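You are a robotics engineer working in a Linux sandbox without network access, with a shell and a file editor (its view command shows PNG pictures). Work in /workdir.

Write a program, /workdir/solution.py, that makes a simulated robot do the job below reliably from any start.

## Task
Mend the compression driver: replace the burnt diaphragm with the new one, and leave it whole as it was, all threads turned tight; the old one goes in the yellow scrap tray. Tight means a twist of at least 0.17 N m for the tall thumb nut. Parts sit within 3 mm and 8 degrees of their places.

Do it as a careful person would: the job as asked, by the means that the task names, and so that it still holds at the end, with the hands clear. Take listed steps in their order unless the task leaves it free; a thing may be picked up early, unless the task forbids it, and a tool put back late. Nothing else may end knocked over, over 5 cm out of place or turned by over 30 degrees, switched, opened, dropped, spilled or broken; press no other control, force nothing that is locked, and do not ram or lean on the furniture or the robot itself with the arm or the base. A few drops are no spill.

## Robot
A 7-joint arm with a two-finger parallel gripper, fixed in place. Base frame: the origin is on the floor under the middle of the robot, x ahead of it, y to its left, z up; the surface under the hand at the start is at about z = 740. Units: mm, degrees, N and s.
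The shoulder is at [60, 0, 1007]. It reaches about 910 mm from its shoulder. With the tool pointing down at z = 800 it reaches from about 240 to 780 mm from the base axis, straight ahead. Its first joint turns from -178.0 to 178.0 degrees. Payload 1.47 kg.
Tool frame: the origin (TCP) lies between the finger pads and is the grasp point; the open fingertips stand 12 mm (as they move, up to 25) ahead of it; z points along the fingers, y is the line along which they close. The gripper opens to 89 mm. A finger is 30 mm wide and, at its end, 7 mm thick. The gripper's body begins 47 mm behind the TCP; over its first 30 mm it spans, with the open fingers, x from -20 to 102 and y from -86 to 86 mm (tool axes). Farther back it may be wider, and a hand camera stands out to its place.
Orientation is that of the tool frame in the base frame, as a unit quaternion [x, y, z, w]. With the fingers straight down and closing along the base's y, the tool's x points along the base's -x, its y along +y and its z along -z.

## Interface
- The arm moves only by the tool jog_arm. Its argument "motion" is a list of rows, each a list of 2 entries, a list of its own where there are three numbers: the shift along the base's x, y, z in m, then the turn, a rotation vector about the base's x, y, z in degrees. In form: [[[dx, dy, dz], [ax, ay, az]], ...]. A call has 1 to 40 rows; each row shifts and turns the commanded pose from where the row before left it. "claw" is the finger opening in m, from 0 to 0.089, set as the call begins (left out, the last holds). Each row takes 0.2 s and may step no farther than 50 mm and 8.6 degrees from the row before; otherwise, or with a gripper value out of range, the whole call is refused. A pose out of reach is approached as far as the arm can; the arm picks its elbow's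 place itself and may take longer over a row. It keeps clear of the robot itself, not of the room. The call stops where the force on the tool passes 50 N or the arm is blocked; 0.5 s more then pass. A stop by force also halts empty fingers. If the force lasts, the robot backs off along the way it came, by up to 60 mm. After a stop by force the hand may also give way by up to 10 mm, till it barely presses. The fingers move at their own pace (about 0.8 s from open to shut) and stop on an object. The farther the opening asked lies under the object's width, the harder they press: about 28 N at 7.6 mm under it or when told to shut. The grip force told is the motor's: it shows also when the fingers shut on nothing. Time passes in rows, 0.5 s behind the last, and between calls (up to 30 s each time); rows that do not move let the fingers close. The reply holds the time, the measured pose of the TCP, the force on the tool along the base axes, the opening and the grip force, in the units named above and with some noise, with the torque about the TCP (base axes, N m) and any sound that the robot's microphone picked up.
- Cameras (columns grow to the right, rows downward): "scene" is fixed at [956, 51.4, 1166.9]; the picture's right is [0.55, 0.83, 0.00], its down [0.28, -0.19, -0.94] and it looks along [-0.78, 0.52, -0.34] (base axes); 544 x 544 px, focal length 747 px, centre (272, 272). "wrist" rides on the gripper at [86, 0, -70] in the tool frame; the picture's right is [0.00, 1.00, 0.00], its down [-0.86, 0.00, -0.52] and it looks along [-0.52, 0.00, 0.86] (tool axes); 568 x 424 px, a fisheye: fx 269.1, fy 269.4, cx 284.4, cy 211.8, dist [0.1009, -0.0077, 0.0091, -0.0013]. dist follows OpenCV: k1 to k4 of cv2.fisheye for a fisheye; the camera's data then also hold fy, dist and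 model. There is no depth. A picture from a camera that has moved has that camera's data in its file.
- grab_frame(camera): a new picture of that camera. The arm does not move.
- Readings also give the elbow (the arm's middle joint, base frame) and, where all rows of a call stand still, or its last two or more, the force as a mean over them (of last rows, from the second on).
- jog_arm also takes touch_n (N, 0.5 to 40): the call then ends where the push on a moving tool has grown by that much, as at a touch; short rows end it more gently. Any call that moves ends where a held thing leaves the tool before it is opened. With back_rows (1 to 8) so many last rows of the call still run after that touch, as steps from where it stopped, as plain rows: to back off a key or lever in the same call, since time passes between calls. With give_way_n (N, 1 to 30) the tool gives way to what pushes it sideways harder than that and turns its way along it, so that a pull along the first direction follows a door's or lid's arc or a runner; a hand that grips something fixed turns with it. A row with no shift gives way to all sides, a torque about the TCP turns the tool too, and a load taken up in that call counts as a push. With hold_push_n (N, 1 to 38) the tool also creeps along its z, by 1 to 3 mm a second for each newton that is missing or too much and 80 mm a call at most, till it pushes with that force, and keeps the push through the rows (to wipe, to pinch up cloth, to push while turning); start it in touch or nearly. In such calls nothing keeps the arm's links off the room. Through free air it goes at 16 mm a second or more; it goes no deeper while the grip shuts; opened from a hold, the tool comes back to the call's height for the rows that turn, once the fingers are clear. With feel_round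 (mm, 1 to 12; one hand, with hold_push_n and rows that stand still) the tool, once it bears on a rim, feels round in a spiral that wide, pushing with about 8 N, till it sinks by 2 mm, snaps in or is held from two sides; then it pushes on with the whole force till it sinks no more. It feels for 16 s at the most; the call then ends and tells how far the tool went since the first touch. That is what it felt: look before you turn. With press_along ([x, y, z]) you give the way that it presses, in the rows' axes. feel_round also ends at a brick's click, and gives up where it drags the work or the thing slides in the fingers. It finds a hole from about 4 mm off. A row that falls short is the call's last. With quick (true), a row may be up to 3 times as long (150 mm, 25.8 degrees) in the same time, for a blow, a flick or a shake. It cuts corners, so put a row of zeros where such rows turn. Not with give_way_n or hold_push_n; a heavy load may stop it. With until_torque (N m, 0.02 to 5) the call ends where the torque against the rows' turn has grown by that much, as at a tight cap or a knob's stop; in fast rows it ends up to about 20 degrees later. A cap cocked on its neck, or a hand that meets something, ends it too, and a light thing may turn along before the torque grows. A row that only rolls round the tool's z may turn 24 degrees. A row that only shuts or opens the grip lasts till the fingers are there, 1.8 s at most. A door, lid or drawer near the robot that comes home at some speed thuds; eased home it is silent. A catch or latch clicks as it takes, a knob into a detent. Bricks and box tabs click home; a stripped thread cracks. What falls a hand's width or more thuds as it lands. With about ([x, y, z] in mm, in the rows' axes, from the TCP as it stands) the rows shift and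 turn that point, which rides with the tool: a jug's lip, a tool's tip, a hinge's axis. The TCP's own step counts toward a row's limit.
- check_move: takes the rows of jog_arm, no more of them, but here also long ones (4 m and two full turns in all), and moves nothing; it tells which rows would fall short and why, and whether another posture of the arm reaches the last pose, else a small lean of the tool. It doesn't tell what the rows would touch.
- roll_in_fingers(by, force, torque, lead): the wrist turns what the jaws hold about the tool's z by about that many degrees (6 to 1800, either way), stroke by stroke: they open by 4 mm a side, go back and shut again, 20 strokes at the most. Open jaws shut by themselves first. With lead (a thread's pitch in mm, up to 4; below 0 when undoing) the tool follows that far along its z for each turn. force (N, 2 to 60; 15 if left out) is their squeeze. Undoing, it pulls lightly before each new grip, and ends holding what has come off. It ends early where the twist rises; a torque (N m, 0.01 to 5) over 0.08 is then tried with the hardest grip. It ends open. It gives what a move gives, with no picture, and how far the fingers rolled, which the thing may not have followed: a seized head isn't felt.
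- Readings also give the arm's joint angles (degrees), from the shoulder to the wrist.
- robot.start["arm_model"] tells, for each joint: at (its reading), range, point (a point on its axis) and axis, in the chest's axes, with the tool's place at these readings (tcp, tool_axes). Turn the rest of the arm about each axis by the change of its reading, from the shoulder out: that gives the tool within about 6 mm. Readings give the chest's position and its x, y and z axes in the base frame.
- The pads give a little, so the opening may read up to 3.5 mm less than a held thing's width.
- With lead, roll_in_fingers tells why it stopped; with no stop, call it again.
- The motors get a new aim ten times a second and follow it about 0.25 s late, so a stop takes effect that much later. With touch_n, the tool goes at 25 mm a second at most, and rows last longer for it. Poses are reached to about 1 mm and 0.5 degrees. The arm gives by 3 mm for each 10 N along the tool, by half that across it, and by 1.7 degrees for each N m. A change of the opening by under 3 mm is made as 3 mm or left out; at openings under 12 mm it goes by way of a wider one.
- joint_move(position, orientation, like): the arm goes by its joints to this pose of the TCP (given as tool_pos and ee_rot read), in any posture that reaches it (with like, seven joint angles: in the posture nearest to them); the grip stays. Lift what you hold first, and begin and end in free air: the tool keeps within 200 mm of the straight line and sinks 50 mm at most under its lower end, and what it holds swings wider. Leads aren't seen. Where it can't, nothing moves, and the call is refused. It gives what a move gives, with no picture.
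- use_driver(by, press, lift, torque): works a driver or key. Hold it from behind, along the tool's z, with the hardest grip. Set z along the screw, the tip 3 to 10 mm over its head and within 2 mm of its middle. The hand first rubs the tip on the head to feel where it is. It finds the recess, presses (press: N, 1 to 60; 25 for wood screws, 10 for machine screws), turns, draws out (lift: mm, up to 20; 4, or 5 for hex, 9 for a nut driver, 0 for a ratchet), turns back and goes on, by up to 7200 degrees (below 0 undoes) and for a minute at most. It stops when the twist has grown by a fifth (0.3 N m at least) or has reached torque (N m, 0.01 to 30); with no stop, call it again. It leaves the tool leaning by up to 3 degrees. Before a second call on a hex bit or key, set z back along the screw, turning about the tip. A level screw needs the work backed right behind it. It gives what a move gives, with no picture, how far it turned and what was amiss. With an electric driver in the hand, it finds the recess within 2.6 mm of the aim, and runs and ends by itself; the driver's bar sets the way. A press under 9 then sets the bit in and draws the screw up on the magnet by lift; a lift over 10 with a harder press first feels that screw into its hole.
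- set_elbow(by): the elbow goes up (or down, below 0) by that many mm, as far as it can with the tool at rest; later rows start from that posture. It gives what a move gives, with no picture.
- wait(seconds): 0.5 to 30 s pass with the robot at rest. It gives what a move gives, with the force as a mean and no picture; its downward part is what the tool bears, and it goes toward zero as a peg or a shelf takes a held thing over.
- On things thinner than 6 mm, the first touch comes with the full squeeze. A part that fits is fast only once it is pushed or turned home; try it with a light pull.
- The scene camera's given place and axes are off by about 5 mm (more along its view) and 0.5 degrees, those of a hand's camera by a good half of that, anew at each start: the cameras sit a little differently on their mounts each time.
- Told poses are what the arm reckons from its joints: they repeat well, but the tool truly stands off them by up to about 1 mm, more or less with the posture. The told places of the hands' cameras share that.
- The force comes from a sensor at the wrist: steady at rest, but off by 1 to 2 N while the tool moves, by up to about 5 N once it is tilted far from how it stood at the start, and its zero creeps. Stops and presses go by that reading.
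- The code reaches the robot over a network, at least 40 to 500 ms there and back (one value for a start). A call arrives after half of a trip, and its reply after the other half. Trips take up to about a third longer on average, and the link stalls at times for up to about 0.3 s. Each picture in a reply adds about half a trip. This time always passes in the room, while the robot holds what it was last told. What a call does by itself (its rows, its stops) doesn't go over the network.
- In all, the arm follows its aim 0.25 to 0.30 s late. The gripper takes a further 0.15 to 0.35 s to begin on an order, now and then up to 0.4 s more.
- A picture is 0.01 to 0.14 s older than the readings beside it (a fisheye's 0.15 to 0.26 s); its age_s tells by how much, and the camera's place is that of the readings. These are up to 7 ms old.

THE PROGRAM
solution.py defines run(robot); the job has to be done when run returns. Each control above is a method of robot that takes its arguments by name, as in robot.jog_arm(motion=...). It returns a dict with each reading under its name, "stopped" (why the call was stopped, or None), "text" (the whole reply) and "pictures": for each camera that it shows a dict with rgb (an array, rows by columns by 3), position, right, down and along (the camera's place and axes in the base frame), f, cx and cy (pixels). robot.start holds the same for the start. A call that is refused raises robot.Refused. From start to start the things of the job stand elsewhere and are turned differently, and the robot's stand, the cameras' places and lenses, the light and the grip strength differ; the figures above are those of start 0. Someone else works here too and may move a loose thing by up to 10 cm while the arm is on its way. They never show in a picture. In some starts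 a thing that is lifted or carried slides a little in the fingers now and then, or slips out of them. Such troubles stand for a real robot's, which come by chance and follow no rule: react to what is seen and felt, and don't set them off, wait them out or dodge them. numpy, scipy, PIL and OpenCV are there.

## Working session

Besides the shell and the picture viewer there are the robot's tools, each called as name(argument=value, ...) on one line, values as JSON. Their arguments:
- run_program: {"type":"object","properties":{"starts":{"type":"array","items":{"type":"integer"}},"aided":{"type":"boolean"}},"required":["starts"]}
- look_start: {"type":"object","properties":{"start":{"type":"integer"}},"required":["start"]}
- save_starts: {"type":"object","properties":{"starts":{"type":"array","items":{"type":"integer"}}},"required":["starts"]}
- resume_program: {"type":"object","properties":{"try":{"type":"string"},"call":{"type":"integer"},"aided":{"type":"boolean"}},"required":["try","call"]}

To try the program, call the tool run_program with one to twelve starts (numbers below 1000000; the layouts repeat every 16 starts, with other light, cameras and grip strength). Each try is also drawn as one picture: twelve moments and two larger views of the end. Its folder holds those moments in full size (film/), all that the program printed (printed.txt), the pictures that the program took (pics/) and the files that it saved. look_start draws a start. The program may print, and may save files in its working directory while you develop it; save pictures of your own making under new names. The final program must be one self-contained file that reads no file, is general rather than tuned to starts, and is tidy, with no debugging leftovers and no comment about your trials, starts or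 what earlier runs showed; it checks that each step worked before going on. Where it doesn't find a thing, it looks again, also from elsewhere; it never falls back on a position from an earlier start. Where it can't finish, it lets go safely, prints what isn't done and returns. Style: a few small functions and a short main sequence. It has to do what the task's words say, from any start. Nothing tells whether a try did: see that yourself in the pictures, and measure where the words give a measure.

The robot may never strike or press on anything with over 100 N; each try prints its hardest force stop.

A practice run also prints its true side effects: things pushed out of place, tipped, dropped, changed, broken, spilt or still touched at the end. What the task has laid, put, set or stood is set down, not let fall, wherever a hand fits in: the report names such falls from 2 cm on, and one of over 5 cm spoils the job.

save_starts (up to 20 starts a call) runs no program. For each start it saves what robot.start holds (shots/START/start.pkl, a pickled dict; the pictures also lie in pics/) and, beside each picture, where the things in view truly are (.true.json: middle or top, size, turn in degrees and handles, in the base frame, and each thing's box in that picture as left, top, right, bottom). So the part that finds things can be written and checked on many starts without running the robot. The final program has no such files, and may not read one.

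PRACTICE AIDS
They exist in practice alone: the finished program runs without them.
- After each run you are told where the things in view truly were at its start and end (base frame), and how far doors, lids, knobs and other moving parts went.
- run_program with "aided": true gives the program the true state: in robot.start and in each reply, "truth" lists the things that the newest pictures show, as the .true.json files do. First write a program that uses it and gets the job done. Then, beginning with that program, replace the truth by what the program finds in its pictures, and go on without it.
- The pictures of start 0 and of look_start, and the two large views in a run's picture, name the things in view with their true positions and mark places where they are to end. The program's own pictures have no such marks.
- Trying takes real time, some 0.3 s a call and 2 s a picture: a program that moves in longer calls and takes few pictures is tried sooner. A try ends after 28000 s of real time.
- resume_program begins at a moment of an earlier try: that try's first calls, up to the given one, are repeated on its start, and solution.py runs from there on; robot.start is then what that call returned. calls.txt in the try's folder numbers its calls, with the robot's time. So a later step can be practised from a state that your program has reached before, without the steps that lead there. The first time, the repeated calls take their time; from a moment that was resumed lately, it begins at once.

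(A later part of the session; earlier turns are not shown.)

```bash
cd /workdir && ls -la . src dev runs && cat src/1_head.py src/2_view.py
```

```text
.:
total 64
drwxr-xr-x  8 agent agent  4096 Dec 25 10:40 .
drwxr-xr-x 22 root  root   4096 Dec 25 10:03 ..
drwxr-xr-x  2 agent agent  4096 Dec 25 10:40 dev
drwxr-xr-x  2 agent agent  4096 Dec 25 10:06 pics
drwxr-xr-x 28 agent agent  4096 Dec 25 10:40 runs
drwxr-xr-x 18 agent agent  4096 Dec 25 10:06 shots
-rw-r--r--  1 agent agent 29086 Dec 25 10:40 solution.py
drwxr-xr-x  2 agent agent  4096 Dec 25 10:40 src
drwxr-xr-x  3 agent agent  4096 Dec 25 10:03 start0

dev:
total 96
drwxr-xr-x 2 agent agent 4096 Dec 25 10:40 .
drwxr-xr-x 8 agent agent 4096 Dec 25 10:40 ..
-rw-r--r-- 1 agent agent 1496 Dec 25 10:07 base.py
-rw-r--r-- 1 agent agent 1863 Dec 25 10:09 cam.py
-rw-r--r-- 1 agent agent  757 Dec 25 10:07 e1.py
-rw-r--r-- 1 agent agent  759 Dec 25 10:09 e2.py
-rw-r--r-- 1 agent agent  685 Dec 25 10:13 e3.py
-rw-r--r-- 1 agent agent 1717 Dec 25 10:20 e4.py
-rw-r--r-- 1 agent agent 1272 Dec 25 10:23 e5.py
-rw-r--r-- 1 agent agent 1189 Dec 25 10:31 e6.py
-rw-r--r-- 1 agent agent  590 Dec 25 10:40 e7.py
-rw-r--r-- 1 agent agent 3480 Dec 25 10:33 ef.py
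-rw-r--r-- 1 agent agent 2540 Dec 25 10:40 lib.py
-rw-r--r-- 1 agent agent  418 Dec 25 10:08 mont.py
-rw-r--r-- 1 agent agent 1589 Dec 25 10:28 p1_head.py
-rw-r--r-- 1 agent agent 7677 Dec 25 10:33 sv.py
-rw-r--r-- 1 agent agent 1011 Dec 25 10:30 t2.py
-rw-r--r-- 1 agent agent 1360 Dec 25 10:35 t3.py
-rw-r--r-- 1 agent agent 1612 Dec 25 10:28 t_sv.py
-rw-r--r-- 1 agent agent  677 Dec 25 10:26 truths.py
-rw-r--r-- 1 agent agent 2842 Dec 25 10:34 util.py
-rw-r--r-- 1 agent agent 2044 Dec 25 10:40 wrap.py

runs:
total 112
drwxr-xr-x 28 agent agent 4096 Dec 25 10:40 .
drwxr-xr-x  8 agent agent 4096 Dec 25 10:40 ..
drwxr-xr-x  3 agent agent 4096 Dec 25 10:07 002_start5
drwxr-xr-x  4 agent agent 4096 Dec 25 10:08 003_start0
drwxr-xr-x  4 agent agent 4096 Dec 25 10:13 004_start0
drwxr-xr-x  4 agent agent 4096 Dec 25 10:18 005_start0
drwxr-xr-x  4 agent agent 4096 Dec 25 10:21 006_start0
drwxr-xr-x  4 agent agent 4096 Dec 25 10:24 007_start16
drwxr-xr-x  4 agent agent 4096 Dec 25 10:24 007_start17
drwxr-xr-x  4 agent agent 4096 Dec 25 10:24 007_start18
drwxr-xr-x  4 agent agent 4096 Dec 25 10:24 007_start19
drwxr-xr-x  4 agent agent 4096 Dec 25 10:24 007_start20
drwxr-xr-x  4 agent agent 4096 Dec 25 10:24 007_start21
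drwxr-xr-x  4 agent agent 4096 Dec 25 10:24 007_start22
drwxr-xr-x  4 agent agent 4096 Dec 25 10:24 007_start23
drwxr-xr-x  4 agent agent 4096 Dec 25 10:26 008_start24
drwxr-xr-x  4 agent agent 4096 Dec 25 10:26 008_start25
drwxr-xr-x  4 agent agent 4096 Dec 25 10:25 008_start26
drwxr-xr-x  4 agent agent 4096 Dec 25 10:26 008_start27
drwxr-xr-x  4 agent agent 4096 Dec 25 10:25 008_start28
drwxr-xr-x  4 agent agent 4096 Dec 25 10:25 008_start29
drwxr-xr-x  4 agent agent 4096 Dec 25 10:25 008_start30
drwxr-xr-x  4 agent agent 4096 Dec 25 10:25 008_start31
drwxr-xr-x  4 agent agent 4096 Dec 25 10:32 009_start0
drwxr-xr-x  4 agent agent 4096 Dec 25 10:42 010_start32
drwxr-xr-x  4 agent agent 4096 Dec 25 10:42 010_start35
drwxr-xr-x  4 agent agent 4096 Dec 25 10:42 010_start36
drwxr-xr-x  4 agent agent 4096 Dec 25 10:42 010_start44

src:
total 40
drwxr-xr-x 2 agent agent  4096 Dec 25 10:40 .
drwxr-xr-x 8 agent agent  4096 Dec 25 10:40 ..
-rw-r--r-- 1 agent agent  1884 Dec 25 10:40 1_head.py
-rw-r--r-- 1 agent agent 11467 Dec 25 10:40 2_view.py
-rw-r--r-- 1 agent agent  3624 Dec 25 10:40 3_arm.py
-rw-r--r-- 1 agent agent  9477 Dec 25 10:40 4_room.py
"""Mends the compression driver: nuts and cover off, diaphragm changed, cover and nuts back on."""
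import math
import re

import cv2
import numpy as np
from scipy.optimize import least_squares, minimize
from scipy.spatial.transform import Rotation

BENCH = 740.0                     # nominal height of the bench top
SHOULDER = np.array([60.0, 0.0])
UP = np.array([0.0, 0.0, 1.0])


class Trouble(Exception):
    """A step did not work and could not be put right."""


# ---------------------------------------------------------------- geometry

def wrap(angle, period=360.0):
    return (angle + period / 2) % period - period / 2


def heading(v):
    return math.degrees(math.atan2(v[1], v[0]))


def polar(radius, angle, z=0.0):
    a = np.radians(angle)
    return np.stack(np.broadcast_arrays(radius * np.cos(a), radius * np.sin(a), z), -1)


def spin(yaw):
    return Rotation.from_euler("z", yaw, degrees=True).as_matrix()


def turn(rotvec):
    return Rotation.from_rotvec(rotvec, degrees=True).as_matrix()


def at(p, z):
    return np.array([p[0], p[1], z], float)


def lattice(*axes):
    return np.stack(np.meshgrid(*axes, indexing="ij"), -1).reshape(-1, len(axes))


def ramp(x, low, high):
    return np.clip((x - low) / (high - low), 0, 1)


def fingertip(gap):
    """How far the fingertips stand ahead of the TCP at this opening."""
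    return float(np.interp(gap, [0, 25, 34, 55, 70, 89], [24.3, 25.0, 24.5, 22.1, 18.7, 12.0]))


def frame(pose):
    """Axes of a pose: x, y, z, lean about x and y, heading."""
    return turn([pose[3], pose[4], 0]) @ spin(pose[5])


def tool_frame(pose):
    return frame(pose) @ np.diag([1.0, -1.0, -1.0])


def upright(p, z, yaw):
    return np.array([p[0], p[1], z, 0, 0, yaw], float)


def placed(pose, points):
    return pose[:3] + points @ frame(pose).T


def bearing(p):
    return heading(np.asarray(p)[:2] - SHOULDER)


# ---------------------------------------------------------------- pictures

def pick(image, pixels):
    """The image's values at any array of pixel positions; zero outside."""
    flat = pixels.reshape(-1, 2).astype(np.float32)
    flat = np.pad(flat, ((0, 256 - len(flat) % 256), (0, 0))).reshape(-1, 256, 2)
    values = cv2.remap(image, flat, None, cv2.INTER_LINEAR).reshape(-1, *image.shape[2:])
    return values[:pixels[..., 0].size].reshape(pixels.shape[:-1] + image.shape[2:])


class View:
    """A wrist picture with its camera model and colour maps."""

    def __init__(self, picture, tool_pos, tool_axes, gap, mount):
        self.picture, self.tool_pos, self.tool_axes = picture, tool_pos, tool_axes
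        self.told_axes = Rotation.from_matrix(np.array([picture[k] for k in ("right", "down", "along")]).T).as_matrix()
        self.rgb = picture["rgb"].astype(np.float32)
        log = np.log(cv2.GaussianBlur(self.rgb, (0, 0), 0.7) + 8)
        self.tint = np.dstack([log[..., 0] - log[..., 1], log[..., 2] - log[..., 1], log[..., 1]])
        self.mount(mount)
        self.free = np.ones(self.rgb.shape[:2], np.float32)
        self.free[int(0.8 * len(self.free)):] = 0
        for side in (-1, 1):
            pad = lattice([-16.5, 16.5], [gap / 2 - 1, gap / 2 + 10], [fingertip(gap) + 1.5, -20])
            link = lattice([-20, 20], [gap / 2 + 2, gap / 2 + 22], [fingertip(gap) - 28, -47])
            for part in (pad, link):
                self.hide(tool_pos + part * [1, side, 1] @ tool_axes.T)

    def mount(self, error):
        """Applies the camera's mounting error: a shift and a turn in tool axes."""
        self.origin = self.picture["position"] + self.tool_axes @ error[:3]
        self.axes = turn(self.tool_axes @ error[3:]) @ self.told_axes

    def project(self, points):
        q, c = (points - self.origin) @ self.axes, self.picture
        side = np.hypot(q[..., 0], q[..., 1]) + 1e-9
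        angle = np.minimum(np.arctan2(side, q[..., 2]), 1.5)
        scale = angle * np.polyval([*c["dist"][::-1], 1], angle ** 2) / side
        return np.stack([c["cx"] + c["f"] * scale * q[..., 0], c["cy"] + c["fy"] * scale * q[..., 1]], -1) - 0.5

    def read(self, image, points):
        return pick(image, self.project(points))

    def hide(self, points):
        """Leaves out the pixels that a convex body covers."""
        cv2.fillConvexPoly(self.free, cv2.convexHull(self.project(points).astype(np.int32)), 0)

    def warm_pixels(self):
        """Tints of the pixels most likely to show the bench's wood."""
        pixels = self.tint[self.free > 0]
        pixels = pixels[pixels[:, 2] > np.median(pixels[:, 2]) - 0.5]
        warmth = pixels[:, 0] - pixels[:, 1]
        low, high = np.percentile(warmth, [60, 88])
        return pixels[(warmth > low) & (warmth < high)]

    def paint(self, wood):
        """Makes a soft map of each thing's colour, judged against the tint of the bench."""
        u, v, light = np.moveaxis(self.tint - wood, 2, 0)
        like_wood = (np.hypot(u, v) < 0.06) & (self.free > 0)
        light = light - np.median(light[like_wood] if like_wood.any() else light)
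        maps = {
            "blue": ramp(v - u, 0.28, 0.42) * ramp(v, 0.12, 0.22) * ramp(light, 0.3, 0.1),
            "green": ramp(-u, 0.12, 0.2) * ramp(v + 0.5 * u, 0.06, -0.02),
            "red": ramp(u, 0.08, 0.2) * ramp(v + 0.5 * u, -0.02, 0.08),
            "yellow": ramp(-v, 0.18, 0.32) * ramp(light, -0.3, 0.0) * ramp(u + 0.4 * v, 0.08, 0.0),
            "white": ramp(light, 0.1, 0.28) * ramp(np.hypot(u + 0.09, v - 0.11), 0.16, 0.09),
            "wood": ramp(np.hypot(u, v), 0.11, 0.06) * ramp(light, -0.9, -0.6),
            "black": ramp(light, -0.15, -0.5) * ramp(np.hypot(u + 0.11, v - 0.16), 0.17, 0.1),
        }
        self.maps = {name: image.astype(np.float32) for name, image in maps.items()}


# ---------------------------------------------------------------- rough search

def disc(inner, outer):
    return lambda x, y: (np.hypot(x, y) >= inner) & (np.hypot(x, y) <= outer)


def slab(length, width):
    return lambda x, y: (abs(x) <= length / 2) & (abs(y) <= width / 2)


# colour, height over the bench, where the colour is, its blurred border, its surroundings, turns to try
LOOKS = {
    "driver": ("blue", 66, disc(0, 50), disc(0, 66), disc(0, 85), [0]),
    "cover": ("blue", 16, disc(0, 50), disc(0, 66), disc(0, 85), [0]),
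    "diaphragm": ("red", 10, disc(19, 26), disc(13, 33), disc(0, 42), [0]),
    "plate": ("green", 8, slab(97, 97), slab(104, 104), slab(125, 125), range(0, 90, 5)),
    "tray": ("yellow", 26, slab(124, 104), slab(140, 120), slab(165, 145), range(0, 180, 6)),
}


def mosaic(views, colour, near, z, span, cell):
    """A colour's map on a level plane: the plane's points, the map, and where nothing saw it."""
    steps = np.arange(-span, span + 0.1, cell)
    ground = lattice(near[0] + steps, near[1] + steps, [z]).reshape(len(steps), -1, 3)
    total, weight = 0, 1e-9
    for view in views:
        pixels = view.project(ground)
        sharpness = (300 / np.linalg.norm(ground - view.origin, axis=-1)) ** 4 * pick(view.free, pixels)
        total, weight = total + sharpness * pick(view.maps[colour], pixels), weight + sharpness
    return ground, (total / weight).astype(np.float32), (weight < 0.01).astype(np.float32)


def spot(name, views, near, level, span):
    """The rough pose of a thing within span of a point, or None."""
    colour, height, inside, border, around, yaws = LOOKS[name]
    cell = float(np.clip(span / 100, 1, 4))
    ground, seen, unseen = mosaic(views, colour, near, level + height, span + 110, cell)
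    steps = cell * np.arange(-int(110 / cell), int(110 / cell) + 1)
    best, pose = 0.45, None
    for yaw in yaws:
        x, y, _ = np.moveaxis((lattice(steps, steps, [0]) @ spin(yaw)).reshape(len(steps), -1, 3), 2, 0)
        full, empty = inside(x, y), around(x, y) & ~border(x, y)
        match = cv2.filter2D(seen, -1, full / full.sum() - 1.5 * empty / empty.sum())
        match -= cv2.filter2D(unseen, -1, 0.5 * empty / empty.sum())
        match[abs(ground[..., :2] - near[:2]).max(2) > span] = 0
        if match.max() > best:
            best, pose = match.max(), upright(ground.reshape(-1, 3)[match.argmax()], level, yaw)
    return pose


def sheet(across, up):
    """Points of the leaflet's leaning sheet, from the middle of its foot line."""
    return np.stack(np.broadcast_arrays(across, up * 0.5, up * 0.866), -1)


def find_leaflet(views, near):
    """The pose of the leaflet's foot line, from where its white margins lie, or None."""
    across, up = np.linspace(-195, 195, 14), np.linspace(15, 290, 9)
    whites = [cv2.morphologyEx(cv2.blur(v.maps["white"] * v.free, (3, 3)), cv2.MORPH_CLOSE, np.ones((5, 5))) for v in views]

    def whiteness(poses, inset):
        q = np.vstack([sheet(across, inset), sheet(across, 305 - inset), sheet(210 - inset, up), sheet(inset - 210, up)])
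        points = (upright([0, 0], BENCH, 0)[:3] + poses[:, None] * [1, 1, 0] + q[:, 2:] * UP
                  + polar(q[:, 0], poses[:, 2:]) + polar(q[:, 1], poses[:, 2:] + 90))
        return sum(view.read(white, points).mean(1) for view, white in zip(views, whites))

    def contrast(poses, width):
        return whiteness(poses, width) - whiteness(poses, -width)

    steps = np.arange(-400, 401, 25.0)
    poses = lattice(near[0] + steps, near[1] + steps, np.arange(-60, 61, 10.0))
    poses[:, 2] += np.degrees(np.arctan2(poses[:, 1], poses[:, 0] - SHOULDER[0])) - 90
    rough = np.concatenate([contrast(part, 18) for part in np.array_split(poses, 8)])
    fits = []
    for pose in poses[np.argsort(-rough)[:4]]:
        for width in (12, 4):
            simplex = pose + np.vstack([np.zeros(3), np.diag([width, width, width / 3])])
            fit = minimize(lambda x: -contrast(x[None], width)[0], pose, method="Nelder-Mead",
                           options={"initial_simplex": simplex, "xatol": 0.5, "fatol": 0.005})
            pose = fit.x
        fits.append((-fit.fun, upright(pose, BENCH, pose[2])))
    score, pose = max(fits, key=lambda fit: fit[0])
    return pose if score > 0.3 else None


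# ---------------------------------------------------------------- exact poses from edges

NEAR, FAR, WHOLE = 1, -1, 0       # which half of an outline shows from a given eye


def rim(middle, radius, half=WHOLE):
    """Rows of point, outward direction and half along a level circle."""
    outward = polar(1, np.linspace(0, 360, int(np.clip(4 * radius, 16, 90)), endpoint=False))
    return np.c_[middle + radius * outward, outward, np.full(len(outward), half)]


def square(size, z, half):
    side = lattice([size / 2], np.linspace(-0.42, 0.42, 20) * size, [z])
    return np.vstack([np.c_[side @ spin(a).T, np.tile(polar(1, a), (20, 1)), np.full(20, half)] for a in range(0, 360, 90)])


def nut_edges(top):
    return np.vstack([rim(top, 12.45, FAR), rim(top - 12.3 * UP, 12.45, NEAR), rim(top, 2.5)])


def match_edges(view, model, pose, reach):
    """For each model point in sight, the nearest strong edge across the outline."""
    eye = (view.origin - pose[:3]) @ frame(pose)
    model = model[np.sum(model[:, 3:6] * (eye - model[:, :3]), 1) * model[:, 6] >= 0]
    pixels = view.project(placed(pose, model[:, :3]))
    along = view.project(placed(pose, model[:, :3] + 0.1 * np.cross(UP, model[:, 3:6]))) - pixels
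    along /= np.linalg.norm(along, axis=1, keepdims=True)
    normals, steps = along[:, ::-1] * [1, -1], np.arange(-reach - 1, reach + 1.01, 0.5)
    lines = pixels[:, None] + steps[:, None] * normals[:, None]
    profile = np.sqrt(sum(pick(view.rgb, lines + s * along[:, None]) for s in (-0.8, 0, 0.8)) / 3 + 4)
    slope = np.linalg.norm(profile[:, 2:] - profile[:, :-2], axis=2)
    peak = (slope[:, 1:-1] >= slope[:, 2:]) & (slope[:, 1:-1] >= slope[:, :-2])
    best = (slope[:, 1:-1] * peak * np.exp(-0.5 * (steps[2:-2] / reach) ** 2)).argmax(1)
    before, top, after = (slope[np.arange(len(best)), best + k] for k in range(3))
    shift = steps[best + 2] + 0.25 * (after - before) / np.maximum(2 * top - before - after, 1e-6) * peak.any(1)
    shown = pick(view.free, lines).min(1) > 0.9
    return [part[shown] for part in (model[:, :3], normals, pixels + shift[:, None] * normals, ramp(top, 0.25, 1) * peak.any(1))]


def fit_part(views, model, pose, spread, mount=None, reaches=(8, 5, 3, 2)):
    """Fits a part's pose, and the camera's mounting error if given, to its edges; also tells the share that fits."""
    start = np.r_[pose, [] if mount is None else mount]
    spread = np.r_[spread, [] if mount is None else [3, 3, 0.01, 0.3, 0.3, 0.3]]

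    def misses(x):
        for view in views if mount is not None else ():
            view.mount(x[6:])
        return np.concatenate([np.sum((view.project(placed(x, points)) - targets) * normals, 1)
                               for view, (points, normals, targets, _) in zip(views, matches)])

    def cost(x):
        miss = misses(x)
        return np.r_[np.sqrt(weights) * miss / (1 + (5 * miss / reach) ** 2) ** 0.4, (x - start) / spread]

    x = start
    for reach in reaches:
        matches = [match_edges(view, model, x[:6], reach) for view in views]
        weights = np.concatenate([match[3] for match in matches])
        x = least_squares(cost, x, x_scale=np.minimum(spread, 1), method="lm", max_nfev=150).x
    return x, float(np.sum((abs(misses(x)) < 0.8) & (weights > 0.2)) / max(len(weights), 20))
```

```bash
cd /workdir && cat src/3_arm.py src/4_room.py dev/e7.py dev/wrap.py dev/lib.py dev/truths.py
```

```text
# ---------------------------------------------------------------- the arm

STILL = [[0, 0, 0], [0, 0, 0]]


class Arm:
    """Moves the tool between poses and keeps the pose it was last told."""

    def __init__(self, robot):
        self.robot, self.aim = robot, np.zeros(6)
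        self.note(robot.start)
        self.aim[5] = bearing(self.pos) - robot.start["joint angles"][6]
        self.aim = self.pose()

    def note(self, reply):
        self.reply, self.stopped = reply, reply["stopped"]
        self.pos, self.gap = np.array(reply["tool_pos"], float), reply["finger_gap"]
        self.axes = Rotation.from_quat(reply["ee_rot"]).as_matrix()
        self.force = np.array(reply.get("mean force", reply["ft_force"]), float)
        self.twist = reply["moment"][2]

    def pose(self):
        """The measured pose, its heading counted on from the aim's."""
        back = -self.axes[:, 2]
        lean = np.cross(UP, back) * math.degrees(math.acos(min(back[2], 1))) / max(np.hypot(*back[:2]), 1e-9)
        yaw = heading(turn(-lean) @ self.axes[:, 0])
        return np.r_[self.pos, lean[:2], self.aim[5] + wrap(yaw - self.aim[5])]

    def go(self, *stations, step=35.0, roll=24.0, grip=None, rest=0, **options):
        """Moves through the stations, after setting the grip; tells whether it got to the end."""
        poses = [self.aim] * (4 if grip is not None else 1)
        for station in stations:
            change = station - poses[-1]
            swing = abs(change[5]) / roll if not change[:5].any() else np.linalg.norm(change[3:]) / 7.5
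            count = math.ceil(max(np.linalg.norm(change[:3]) / step, swing))
            poses += list(np.linspace(poses[-1], station, count + 1)[1:])
        poses += poses[-1:] * max(rest, 2 - len(poses))
        if grip is not None:
            options["claw"] = min(grip, 89) / 1000
        for first in range(0, len(poses) - 1, 40):
            part = poses[first:first + 41]
            rows = [[((b - a)[:3] / 1000).tolist(), Rotation.from_matrix(frame(b) @ frame(a).T).as_rotvec(degrees=True).round(5).tolist()]
                    for a, b in zip(part, part[1:])]
            self.note(self.robot.jog_arm(motion=rows, **options))
            self.aim = part[-1].copy()
            if self.stopped:
                self.resume(part)
                return False
        return True

    def resume(self, poses):
        """Takes up the aim where a call was stopped on its way through the poses."""
        row = re.search(r"row (\d+)", self.stopped)
        self.aim = poses[min(int(row[1]), len(poses) - 1) if row else -1].copy()
        moved = np.ptp(poses, axis=0) > 1e-6
        self.aim[moved] = self.pose()[moved]

    def shift(self, by, **options):
        return self.go(self.aim + np.r_[by, np.zeros(6 - len(by))], **options)

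    def set_grip(self, gap):
        self.go(grip=gap, rest=2)

    def settle(self, target):
        """Brings the measured position onto the target's, in free air."""
        self.go(target, rest=2)
        for _ in range(3):
            if np.linalg.norm((target[:3] - self.pos) * [1, 1, 0.5]) > 0.3:
                self.shift(target[:3] - self.pos, rest=2)
        self.aim[:3] = target[:3]

    def touch_down(self, lowest, push=3.0):
        """Goes down slowly until the tool bears on something; tells whether it does."""
        return not self.shift((lowest - self.aim[2]) * UP, step=2.0, touch_n=push)

    def photograph(self, mount):
        self.go(rest=2)
        picture = self.robot.grab_frame(camera="wrist")["pictures"]["wrist"]
        return View(picture, self.pos, self.axes, self.gap, mount)


# ---------------------------------------------------------------- the room

STUDS = polar(46.65, [45, 135, 225, 315])        # in the driver's frame
PINS = polar(28 * math.sqrt(2), [45, 135, 225, 315])
PLATE_TOP, FLANGE_TOP, KNOB_TOP, NUT_TOP = 8.0, 58.0, 87.4, 100.0
MARGIN = 10.0                                    # kept between the hand and the leaflet or wall

CLOSED_DRIVER = np.vstack([nut_edges(stud + NUT_TOP * UP) for stud in STUDS]
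                          + [rim(57.6 * UP, 57.2, FAR), rim(73.1 * UP, 33)])
PLATE = np.vstack([square(100, PLATE_TOP, FAR), square(100, 0, NEAR)]
                  + [rim(screw, 3.7) for screw in lattice([-43, 43], [-43, 43], [PLATE_TOP])])


def hand_points(gap):
    """Points on the outside of the hand, with z up from the TCP."""
    boxes = [([-16, 16], gap / 2 + 7, [-fingertip(gap), -10]), ([-17, 17], gap / 2 + 14, [-8, 15]),
             ([-12, 12], gap / 2 + 22, [20]), ([-10, 10], 53 + 0.4 * gap, [45, 65]), ([-28, 28], 52, [47]),
             ([-38, 38], 54, [110, 170]), ([-58], 16, [82, 127]), ([75, 108], 16, [66, 100]), ([-45, 45], 45, [230, 290])]
    return np.vstack([lattice(np.linspace(min(x), max(x), 3), np.linspace(-y, y, 7), z) for x, y, z in boxes])


class Room:
    """What is known of the bench, and moves that keep clear of the leaflet and the wall."""

    def __init__(self, arm):
        self.arm, self.mount, self.level = arm, np.zeros(6), BENCH
        self.wood, self.leaflet, self.wall, self.places = None, None, None, {}

    def look(self):
        view = self.arm.photograph(self.mount)
        if self.wood is not None:
            self.prepare(view)
        return view

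    def prepare(self, view):
        view.paint(self.wood)
        if self.leaflet is not None:
            view.hide(placed(self.leaflet, sheet(*lattice(np.linspace(-214, 214, 9), np.linspace(0, 310, 7)).T)))

    def clearance(self, poses, gap, load=0.0):
        """The least distance of the hand, with a load of this radius, from the leaflet and the wall."""
        points = np.vstack([hand_points(gap), polar(load, np.arange(0, 360, 20), -40)])
        points = np.array([placed(pose, points) for pose in poses])
        least = np.full(len(poses), 500.0)
        if self.leaflet is not None:
            x, y, z = np.moveaxis((points - self.leaflet[:3]) @ frame(self.leaflet), 2, 0)
            outside = np.stack([abs(x) - 210, np.max([0.5 * z - 0.866 * y, z - 265, y - 193], 0)])
            least = (np.linalg.norm(np.maximum(outside, 0), axis=0) + np.minimum(outside.max(0), 0)).min(1)
        if self.wall is not None:
            least = np.minimum(least, (self.wall[1] - points @ self.wall[0]).min(1))
        return least

    def headings(self, p, z, gap, load=0.0):
        """The tool headings that the wrist allows over a point, and the clearance of each."""
        yaws = bearing(p) + np.arange(-160, 161, 4.0)
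        return yaws, self.clearance([upright(p, z, yaw) for yaw in yaws], gap, load)

    def travel(self, goal, height, load=0.0, grip=None):
        """Goes up to the height, over to the goal and down to it, round the leaflet if need be."""
        arm = self.arm
        gap = max(arm.gap, grip or 0)
        ends = [np.r_[pose[:2], max(height, pose[2]), pose[3:]] for pose in (arm.aim, goal)]
        routes = [ends]
        for back in (40, 80, 130, 180):
            away = np.r_[polar(back, self.leaflet[5] - 90 if self.leaflet is not None else bearing(goal) + 180), 0, 0, 0]
            routes += [[ends[0], (ends[0] + ends[1]) / 2 + away, ends[1]], [ends[0], ends[0] + away, ends[1] + away, ends[1]]]
        routes.append([np.r_[pose[:2], self.level + 340, pose[3:]] for pose in ends])

        def room_along(route):
            poses = np.vstack([np.linspace(a, b, 24) for a, b in zip(route, route[1:])])
            reach = np.linalg.norm(poses[:, :2] - SHOULDER, axis=1)
            return min(self.clearance(poses, gap, load).min(), reach.min() - min(reach[0], reach[-1], 260) + 40)

        wanted = min(25, self.clearance(ends, gap, load).min() - 3)
        route = next((route for route in routes if room_along(route) >= wanted), routes[-1])
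        if not arm.go(*route, goal, grip=grip):
            return False
        return True

    def view_of(self, p, yaw, rise=50.0, ahead=25.0):
        """The tool pose from which the camera sees a point well."""
        return upright(p - polar(ahead, yaw), p[2] + rise, yaw)

    def look_round(self, p, plan, gap=70):
        """Pictures of a point from headings spread as widely as the room allows."""
        views = []
        for k, (rise, ahead) in enumerate(plan):
            yaws = bearing(p) + np.arange(-150, 151, 10.0)
            for extra in (0, 25, 50, 100, 200, 300):
                poses = np.array([self.view_of(p, yaw, rise + extra, ahead) for yaw in yaws])
                poses = poses[self.clearance(poses, gap) > 1.5 * MARGIN]
                if len(poses):
                    break
            if not views:
                flip = abs(poses[0, 5] - self.arm.aim[5]) > abs(poses[-1, 5] - self.arm.aim[5])
            share = np.linspace(0.1, 0.9, len(plan))[::-1 if flip else 1][k]
            self.travel(poses[round(share * (len(poses) - 1))], self.level + 145, grip=gap if abs(self.arm.gap - gap) > 3 else None)
            views.append(self.look())
        return views


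def survey(room):
    """Looks over the bench from above until the driver, plate, diaphragm and tray are all seen."""
    arm, scene = room.arm, room.arm.robot.start["pictures"]["scene"]
    middle = scene["position"] + scene["along"] * (BENCH + 50 - scene["position"][2]) / scene["along"][2]
    radius, views = np.clip(np.linalg.norm(middle[:2] - SHOULDER) - 40, 360, 520), []
    arm.go(np.r_[arm.aim[:2], BENCH + 330, 0, 0, arm.aim[5]], grip=89)
    for offset in (0, 30, -30, 65, -65):
        goal = bearing(middle) + offset
        near = at(SHOULDER + polar(radius, goal)[:2], BENCH)
        side = math.copysign(110, arm.aim[5] - bearing(arm.aim))
        arc = np.linspace([np.linalg.norm(arm.aim[:2] - SHOULDER), bearing(arm.aim), arm.aim[5]], [radius, goal, goal + side], 5)
        arm.go(*[upright(SHOULDER + polar(r, a)[:2], BENCH + 330, yaw) for r, a, yaw in arc[1:]], step=45)
        for yaw in (goal + side, goal, goal - side):
            arm.go(upright(near, BENCH + 330, yaw))
            views.append(room.look())
        if room.wood is None:
            room.wood = np.median(np.vstack([view.warm_pixels() for view in views]), 0)
        for view in views:
            view.paint(room.wood)
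        room.leaflet = find_leaflet(views[-3:], near) if room.leaflet is None else room.leaflet
        for view in views:
            room.prepare(view)
        for name in ("driver", "plate", "diaphragm", "tray"):
            if room.places.get(name) is None:
                room.places[name] = spot(name, views, near, BENCH, 500)
        if room.leaflet is not None and all(pose is not None for pose in room.places.values()):
            break
    missing = [name for name, pose in room.places.items() if pose is None]
    if missing:
        raise Trouble("did not find the " + " or the ".join(missing))
    room.overview = views
    room.wall = find_wall(room)


def find_wall(room):
    """The direction and distance of the bench's back edge, behind which the wall stands."""
    middle = np.mean([pose[:3] for pose in room.places.values()], 0)
    ground, wood, _ = mosaic(room.overview, "wood", middle, BENCH, 450, 5)
    bench = ground[cv2.erode((wood > 0.5).astype(np.uint8), np.ones((3, 3))) > 0]
    back = room.leaflet[5] + 90 if room.leaflet is not None else bearing(middle)
    normal = polar(1, back + wrap(room.places["plate"][5] - back, 90))
    behind_things = max(pose[:3] @ normal for pose in room.places.values()) + 60
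    return normal, max(np.percentile(bench @ normal, 99.5) + 10, behind_things)


def calibrate(room):
    """Finds the closed driver exactly, and with it how the camera really sits on the hand."""
    arm, driver = room.arm, room.places["driver"]
    views = room.look_round(driver[:3] + NUT_TOP * UP, [(45, 20), (55, 80), (100, 5), (45, 20)])
    driver = spot("driver", views, driver, room.level, 100)
    if driver is None:
        raise Trouble("lost sight of the driver")
    tops = [placed(upright(driver, room.level + NUT_TOP, yaw), STUDS[:, None] + polar(8, np.arange(0, 360, 45))) for yaw in range(0, 90, 3)]
    driver[5] = 3 * np.argmax([sum(view.read(view.maps["black"], top).sum() for view in views) for top in tops])
    fit, share = fit_part(views, CLOSED_DRIVER, driver, [10, 10, 10, 0.01, 0.01, 5], room.mount, (12, 8, 5, 3, 2))
    LOG("calib", driver, fit, share)
    if share < 0.45:
        raise Trouble("could not make out the driver's nuts")
    driver, room.mount = fit[:6], fit[6:]
    yaws, clear = room.headings(driver, driver[2] + KNOB_TOP + 25, 0)
    yaw = yaws[np.argmax(np.minimum(clear, 30) - abs(yaws - arm.aim[5]) / 50 - abs(wrap(yaws - driver[5], 90)) / 5)]
    room.travel(upright(driver, driver[2] + NUT_TOP + 40, yaw), room.level + 145, grip=0)
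    arm.shift(-18 * UP)
    if not arm.touch_down(driver[2] + KNOB_TOP + 12):
        raise Trouble("did not feel the driver where it was seen")
    room.level = arm.pos[2] - fingertip(0) - KNOB_TOP
    room.mount[2] += driver[2] - room.level
    room.places["driver"] = upright(driver, room.level, driver[5])
    LOG("level", room.level, room.mount)
    arm.shift(35 * UP)

def run(robot):
    arm=Arm(robot); room=Room(arm)
    survey(room); LOG(room.places, room.leaflet, room.wall)
    calibrate(room)
    pl=room.places["plate"]
    V=room.look_round(pl[:3]+8*UP,[(60,30),(70,50),(60,30)])
    pl=spot("plate",V,pl,room.level,30); LOG("plate",pl,*fit_part(V,PLATE,pl,[5,5,2,.01,.01,5]))
    d=room.places["diaphragm"]
    V=room.look_round(d[:3]+10*UP,[(40,25),(45,60),(40,25)])
    LOG("dia",spot("diaphragm",V,d,room.level,30))
    pickle.dump((room.mount,room.level,room.places,room.leaflet,room.wall,room.wood),open("room.pkl","wb"))
    arm.shift(100*UP)

# ---- development wrapper
import pickle, time, traceback
np.set_printoptions(precision=2, suppress=True, linewidth=220)
_log = open("log.txt", "w")
def LOG(*a):
    print("##", *[np.round(x, 2) if isinstance(x, (float, np.ndarray)) else x for x in a], file=_log, flush=True)
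class Spy:
    def __init__(self, robot):
        self.robot, self.start, self.Refused, self.n, self.last = robot, robot.start, robot.Refused, 0, robot.start
    def __getattr__(self, name):
        def call(**kw):
            r = getattr(self.robot, name)(**kw); self.n += 1
            if name == "grab_frame":
                pickle.dump((r, {k: v for k, v in self.last.items() if k != "pictures"}), open("v%03d.pkl" % self.n, "wb"))
                print(self.n, "picture", [(t["name"][:7], t["centre"], t.get("yaw"), t.get("tilt")) for t in r.get("truth", []) if "centre" in t and t["name"][:4] in ("comp","new ","driv","tall","burn")] or "", file=_log, flush=True)
            elif "tool_pos" in r:
                self.last = r
                R = Rotation.from_quat(r["ee_rot"]).as_matrix()
                m = np.array(kw["motion"]).sum(0) if "motion" in kw else np.zeros((2, 3))
                extra = [l for l in r["text"].split("\n") if l.split(":")[0] not in ("time_s","tool_pos","ee_rot","ft_force","mean force","moment","finger_gap","finger_force","joint angles","elbow","chest position","chest axes") and not l.startswith(("joints allow","stopped"))]
                print(self.n, r["time_s"], name[:4], np.round(m[0]*1000,1).tolist(), round(m[1][2]), {k: v for k, v in kw.items() if k != "motion"} or "", "->", r["tool_pos"], "%.1f" % heading(R[:, 0]), "F", r.get("mean force", r["ft_force"]), "M", r["moment"], "g", r["finger_gap"], r["finger_force"], "j", r["joint angles"][2], r["joint angles"][6], (r["stopped"] or "")[:70], extra or "", file=_log, flush=True)
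            return r
        return call
_run = run
def run(robot):
    try:
        _run(Spy(robot))
    except Exception:
        traceback.print_exc(file=_log); _log.flush(); raise
import sys,glob,time,pickle
sys.path.insert(0,'/workdir/dev')
for f in sorted(glob.glob('/workdir/src/*.py')): exec(open(f).read())
from truths import *
np.set_printoptions(precision=2,suppress=True,linewidth=220)
def LOG(*a): print('##',*a)
def pk(f,mount=np.zeros(6),wood=None):
    r,st=pickle.load(open(f,'rb')); v=View(r['pictures']['wrist'],np.array(st['tool_pos']),Rotation.from_quat(st['ee_rot']).as_matrix(),st['finger_gap'],mount)
    if wood is not None: v.paint(wood)
    return v
def crop(v,model,pose,sc=3,half=100,dots=True,gamma=.75):
    eye=(v.origin-pose[:3])@frame(pose); m=model[np.sum(model[:,3:6]*(eye-model[:,:3]),1)*model[:,6]>=0]
    uv=v.project(placed(pose,m[:,:3])); c=(uv.min(0)+uv.max(0))/2
    M=np.array([[sc,0,sc*(half-c[0])],[0,sc,sc*(half-c[1])]]); im=cv2.warpAffine((255*(v.rgb/255)**gamma).astype(np.uint8),M,(int(2*half*sc),int(2*half*sc)),flags=cv2.INTER_CUBIC)
    if dots:
        for q in uv@M[:,:2].T+M[:,2]: cv2.circle(im,(int(q[0]*16),int(q[1]*16)),10,(0,255,0),-1,shift=4)
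    return im
def sheet_of(ims,cols,out='/workdir/pics/a.png'):
    ims=list(ims)
    while len(ims)%cols: ims.append(0*ims[0])
    cv2.imwrite(out,np.vstack([np.hstack(ims[i:i+cols]) for i in range(0,len(ims),cols)])[...,::-1])
def fit_dims(sets,make,dims,spread,reaches=(5,3,2,2),dspread=2.):
    """sets: list of (views,pose); make(dims)->model with a fixed number of rows"""
    names=list(dims); n=len(names); x0=np.r_[[dims[k] for k in names],np.concatenate([p for _,p in sets])]; sp=np.r_[[dspread]*n,np.tile(spread,len(sets))]; x=x0.copy()
    for reach in reaches:
        mod=make(dict(zip(names,x))); M=[]
        for i,(V,_) in enumerate(sets):
            for v in V:
                P,N,T,W=match_edges(v,mod,x[n+6*i:][:6],reach); idx=np.linalg.norm(P[:,None]-mod[None,:,:3],axis=2).argmin(1); M.append((i,v,idx,N,T,W))
        w=np.concatenate([m[5] for m in M])
        def miss(x):
            mod=make(dict(zip(names,x)))
            return np.concatenate([np.sum((v.project(placed(x[n+6*i:][:6],mod[idx,:3]))-T)*N,1) for i,v,idx,N,T,W in M])
        def cost(x):
            m=miss(x); return np.r_[np.sqrt(w)*m/(1+(m*5/reach)**2)**.4,(x-x0)/sp]
        x=least_squares(cost,x,method='lm',x_scale=np.minimum(sp,1),max_nfev=12*len(x)).x
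    d=dict(zip(names,np.round(x[:n],2).tolist())); print(d,'mad %.2f'%np.median(abs(miss(x))))
    return d,x[n:].reshape(-1,6)
def rimn(middle,radius,half=0,n=32):
    o=polar(1,np.linspace(0,360,n,endpoint=False)); return np.c_[middle+radius*o,o,np.full(n,half)]
import json
LEAF={0:(12,649,0),1:(-164,737,2),2:(-67,532,-1),3:(534,41,-88),4:(-115,743,0),5:(-19,720,2),6:(-100,634,-8),7:(-119,590,0),8:(508,37,-89),9:(-15,643,0),10:(-20,582,4),11:(-12,595,1),12:(-85,622,0),13:(-19,609,-2),14:(8,557,1),15:(-101,588,1)}
def truth(s):
    s%=16
    T={t['name']:t for cc in('scene','wrist') for t in json.load(open(f'/workdir/shots/{s}/pics/000_{cc}.true.json'))['things']}
    return dict(driver=T['compression driver']['centre'][:2]+[T['compression driver']['yaw']],ring=T['new diaphragm']['centre']+[T['new diaphragm']['yaw'],T['new diaphragm']['tilt']],tray=T['yellow scrap tray']['top'][:2]+[T['yellow scrap tray']['yaw']],leaf=LEAF[s])
```

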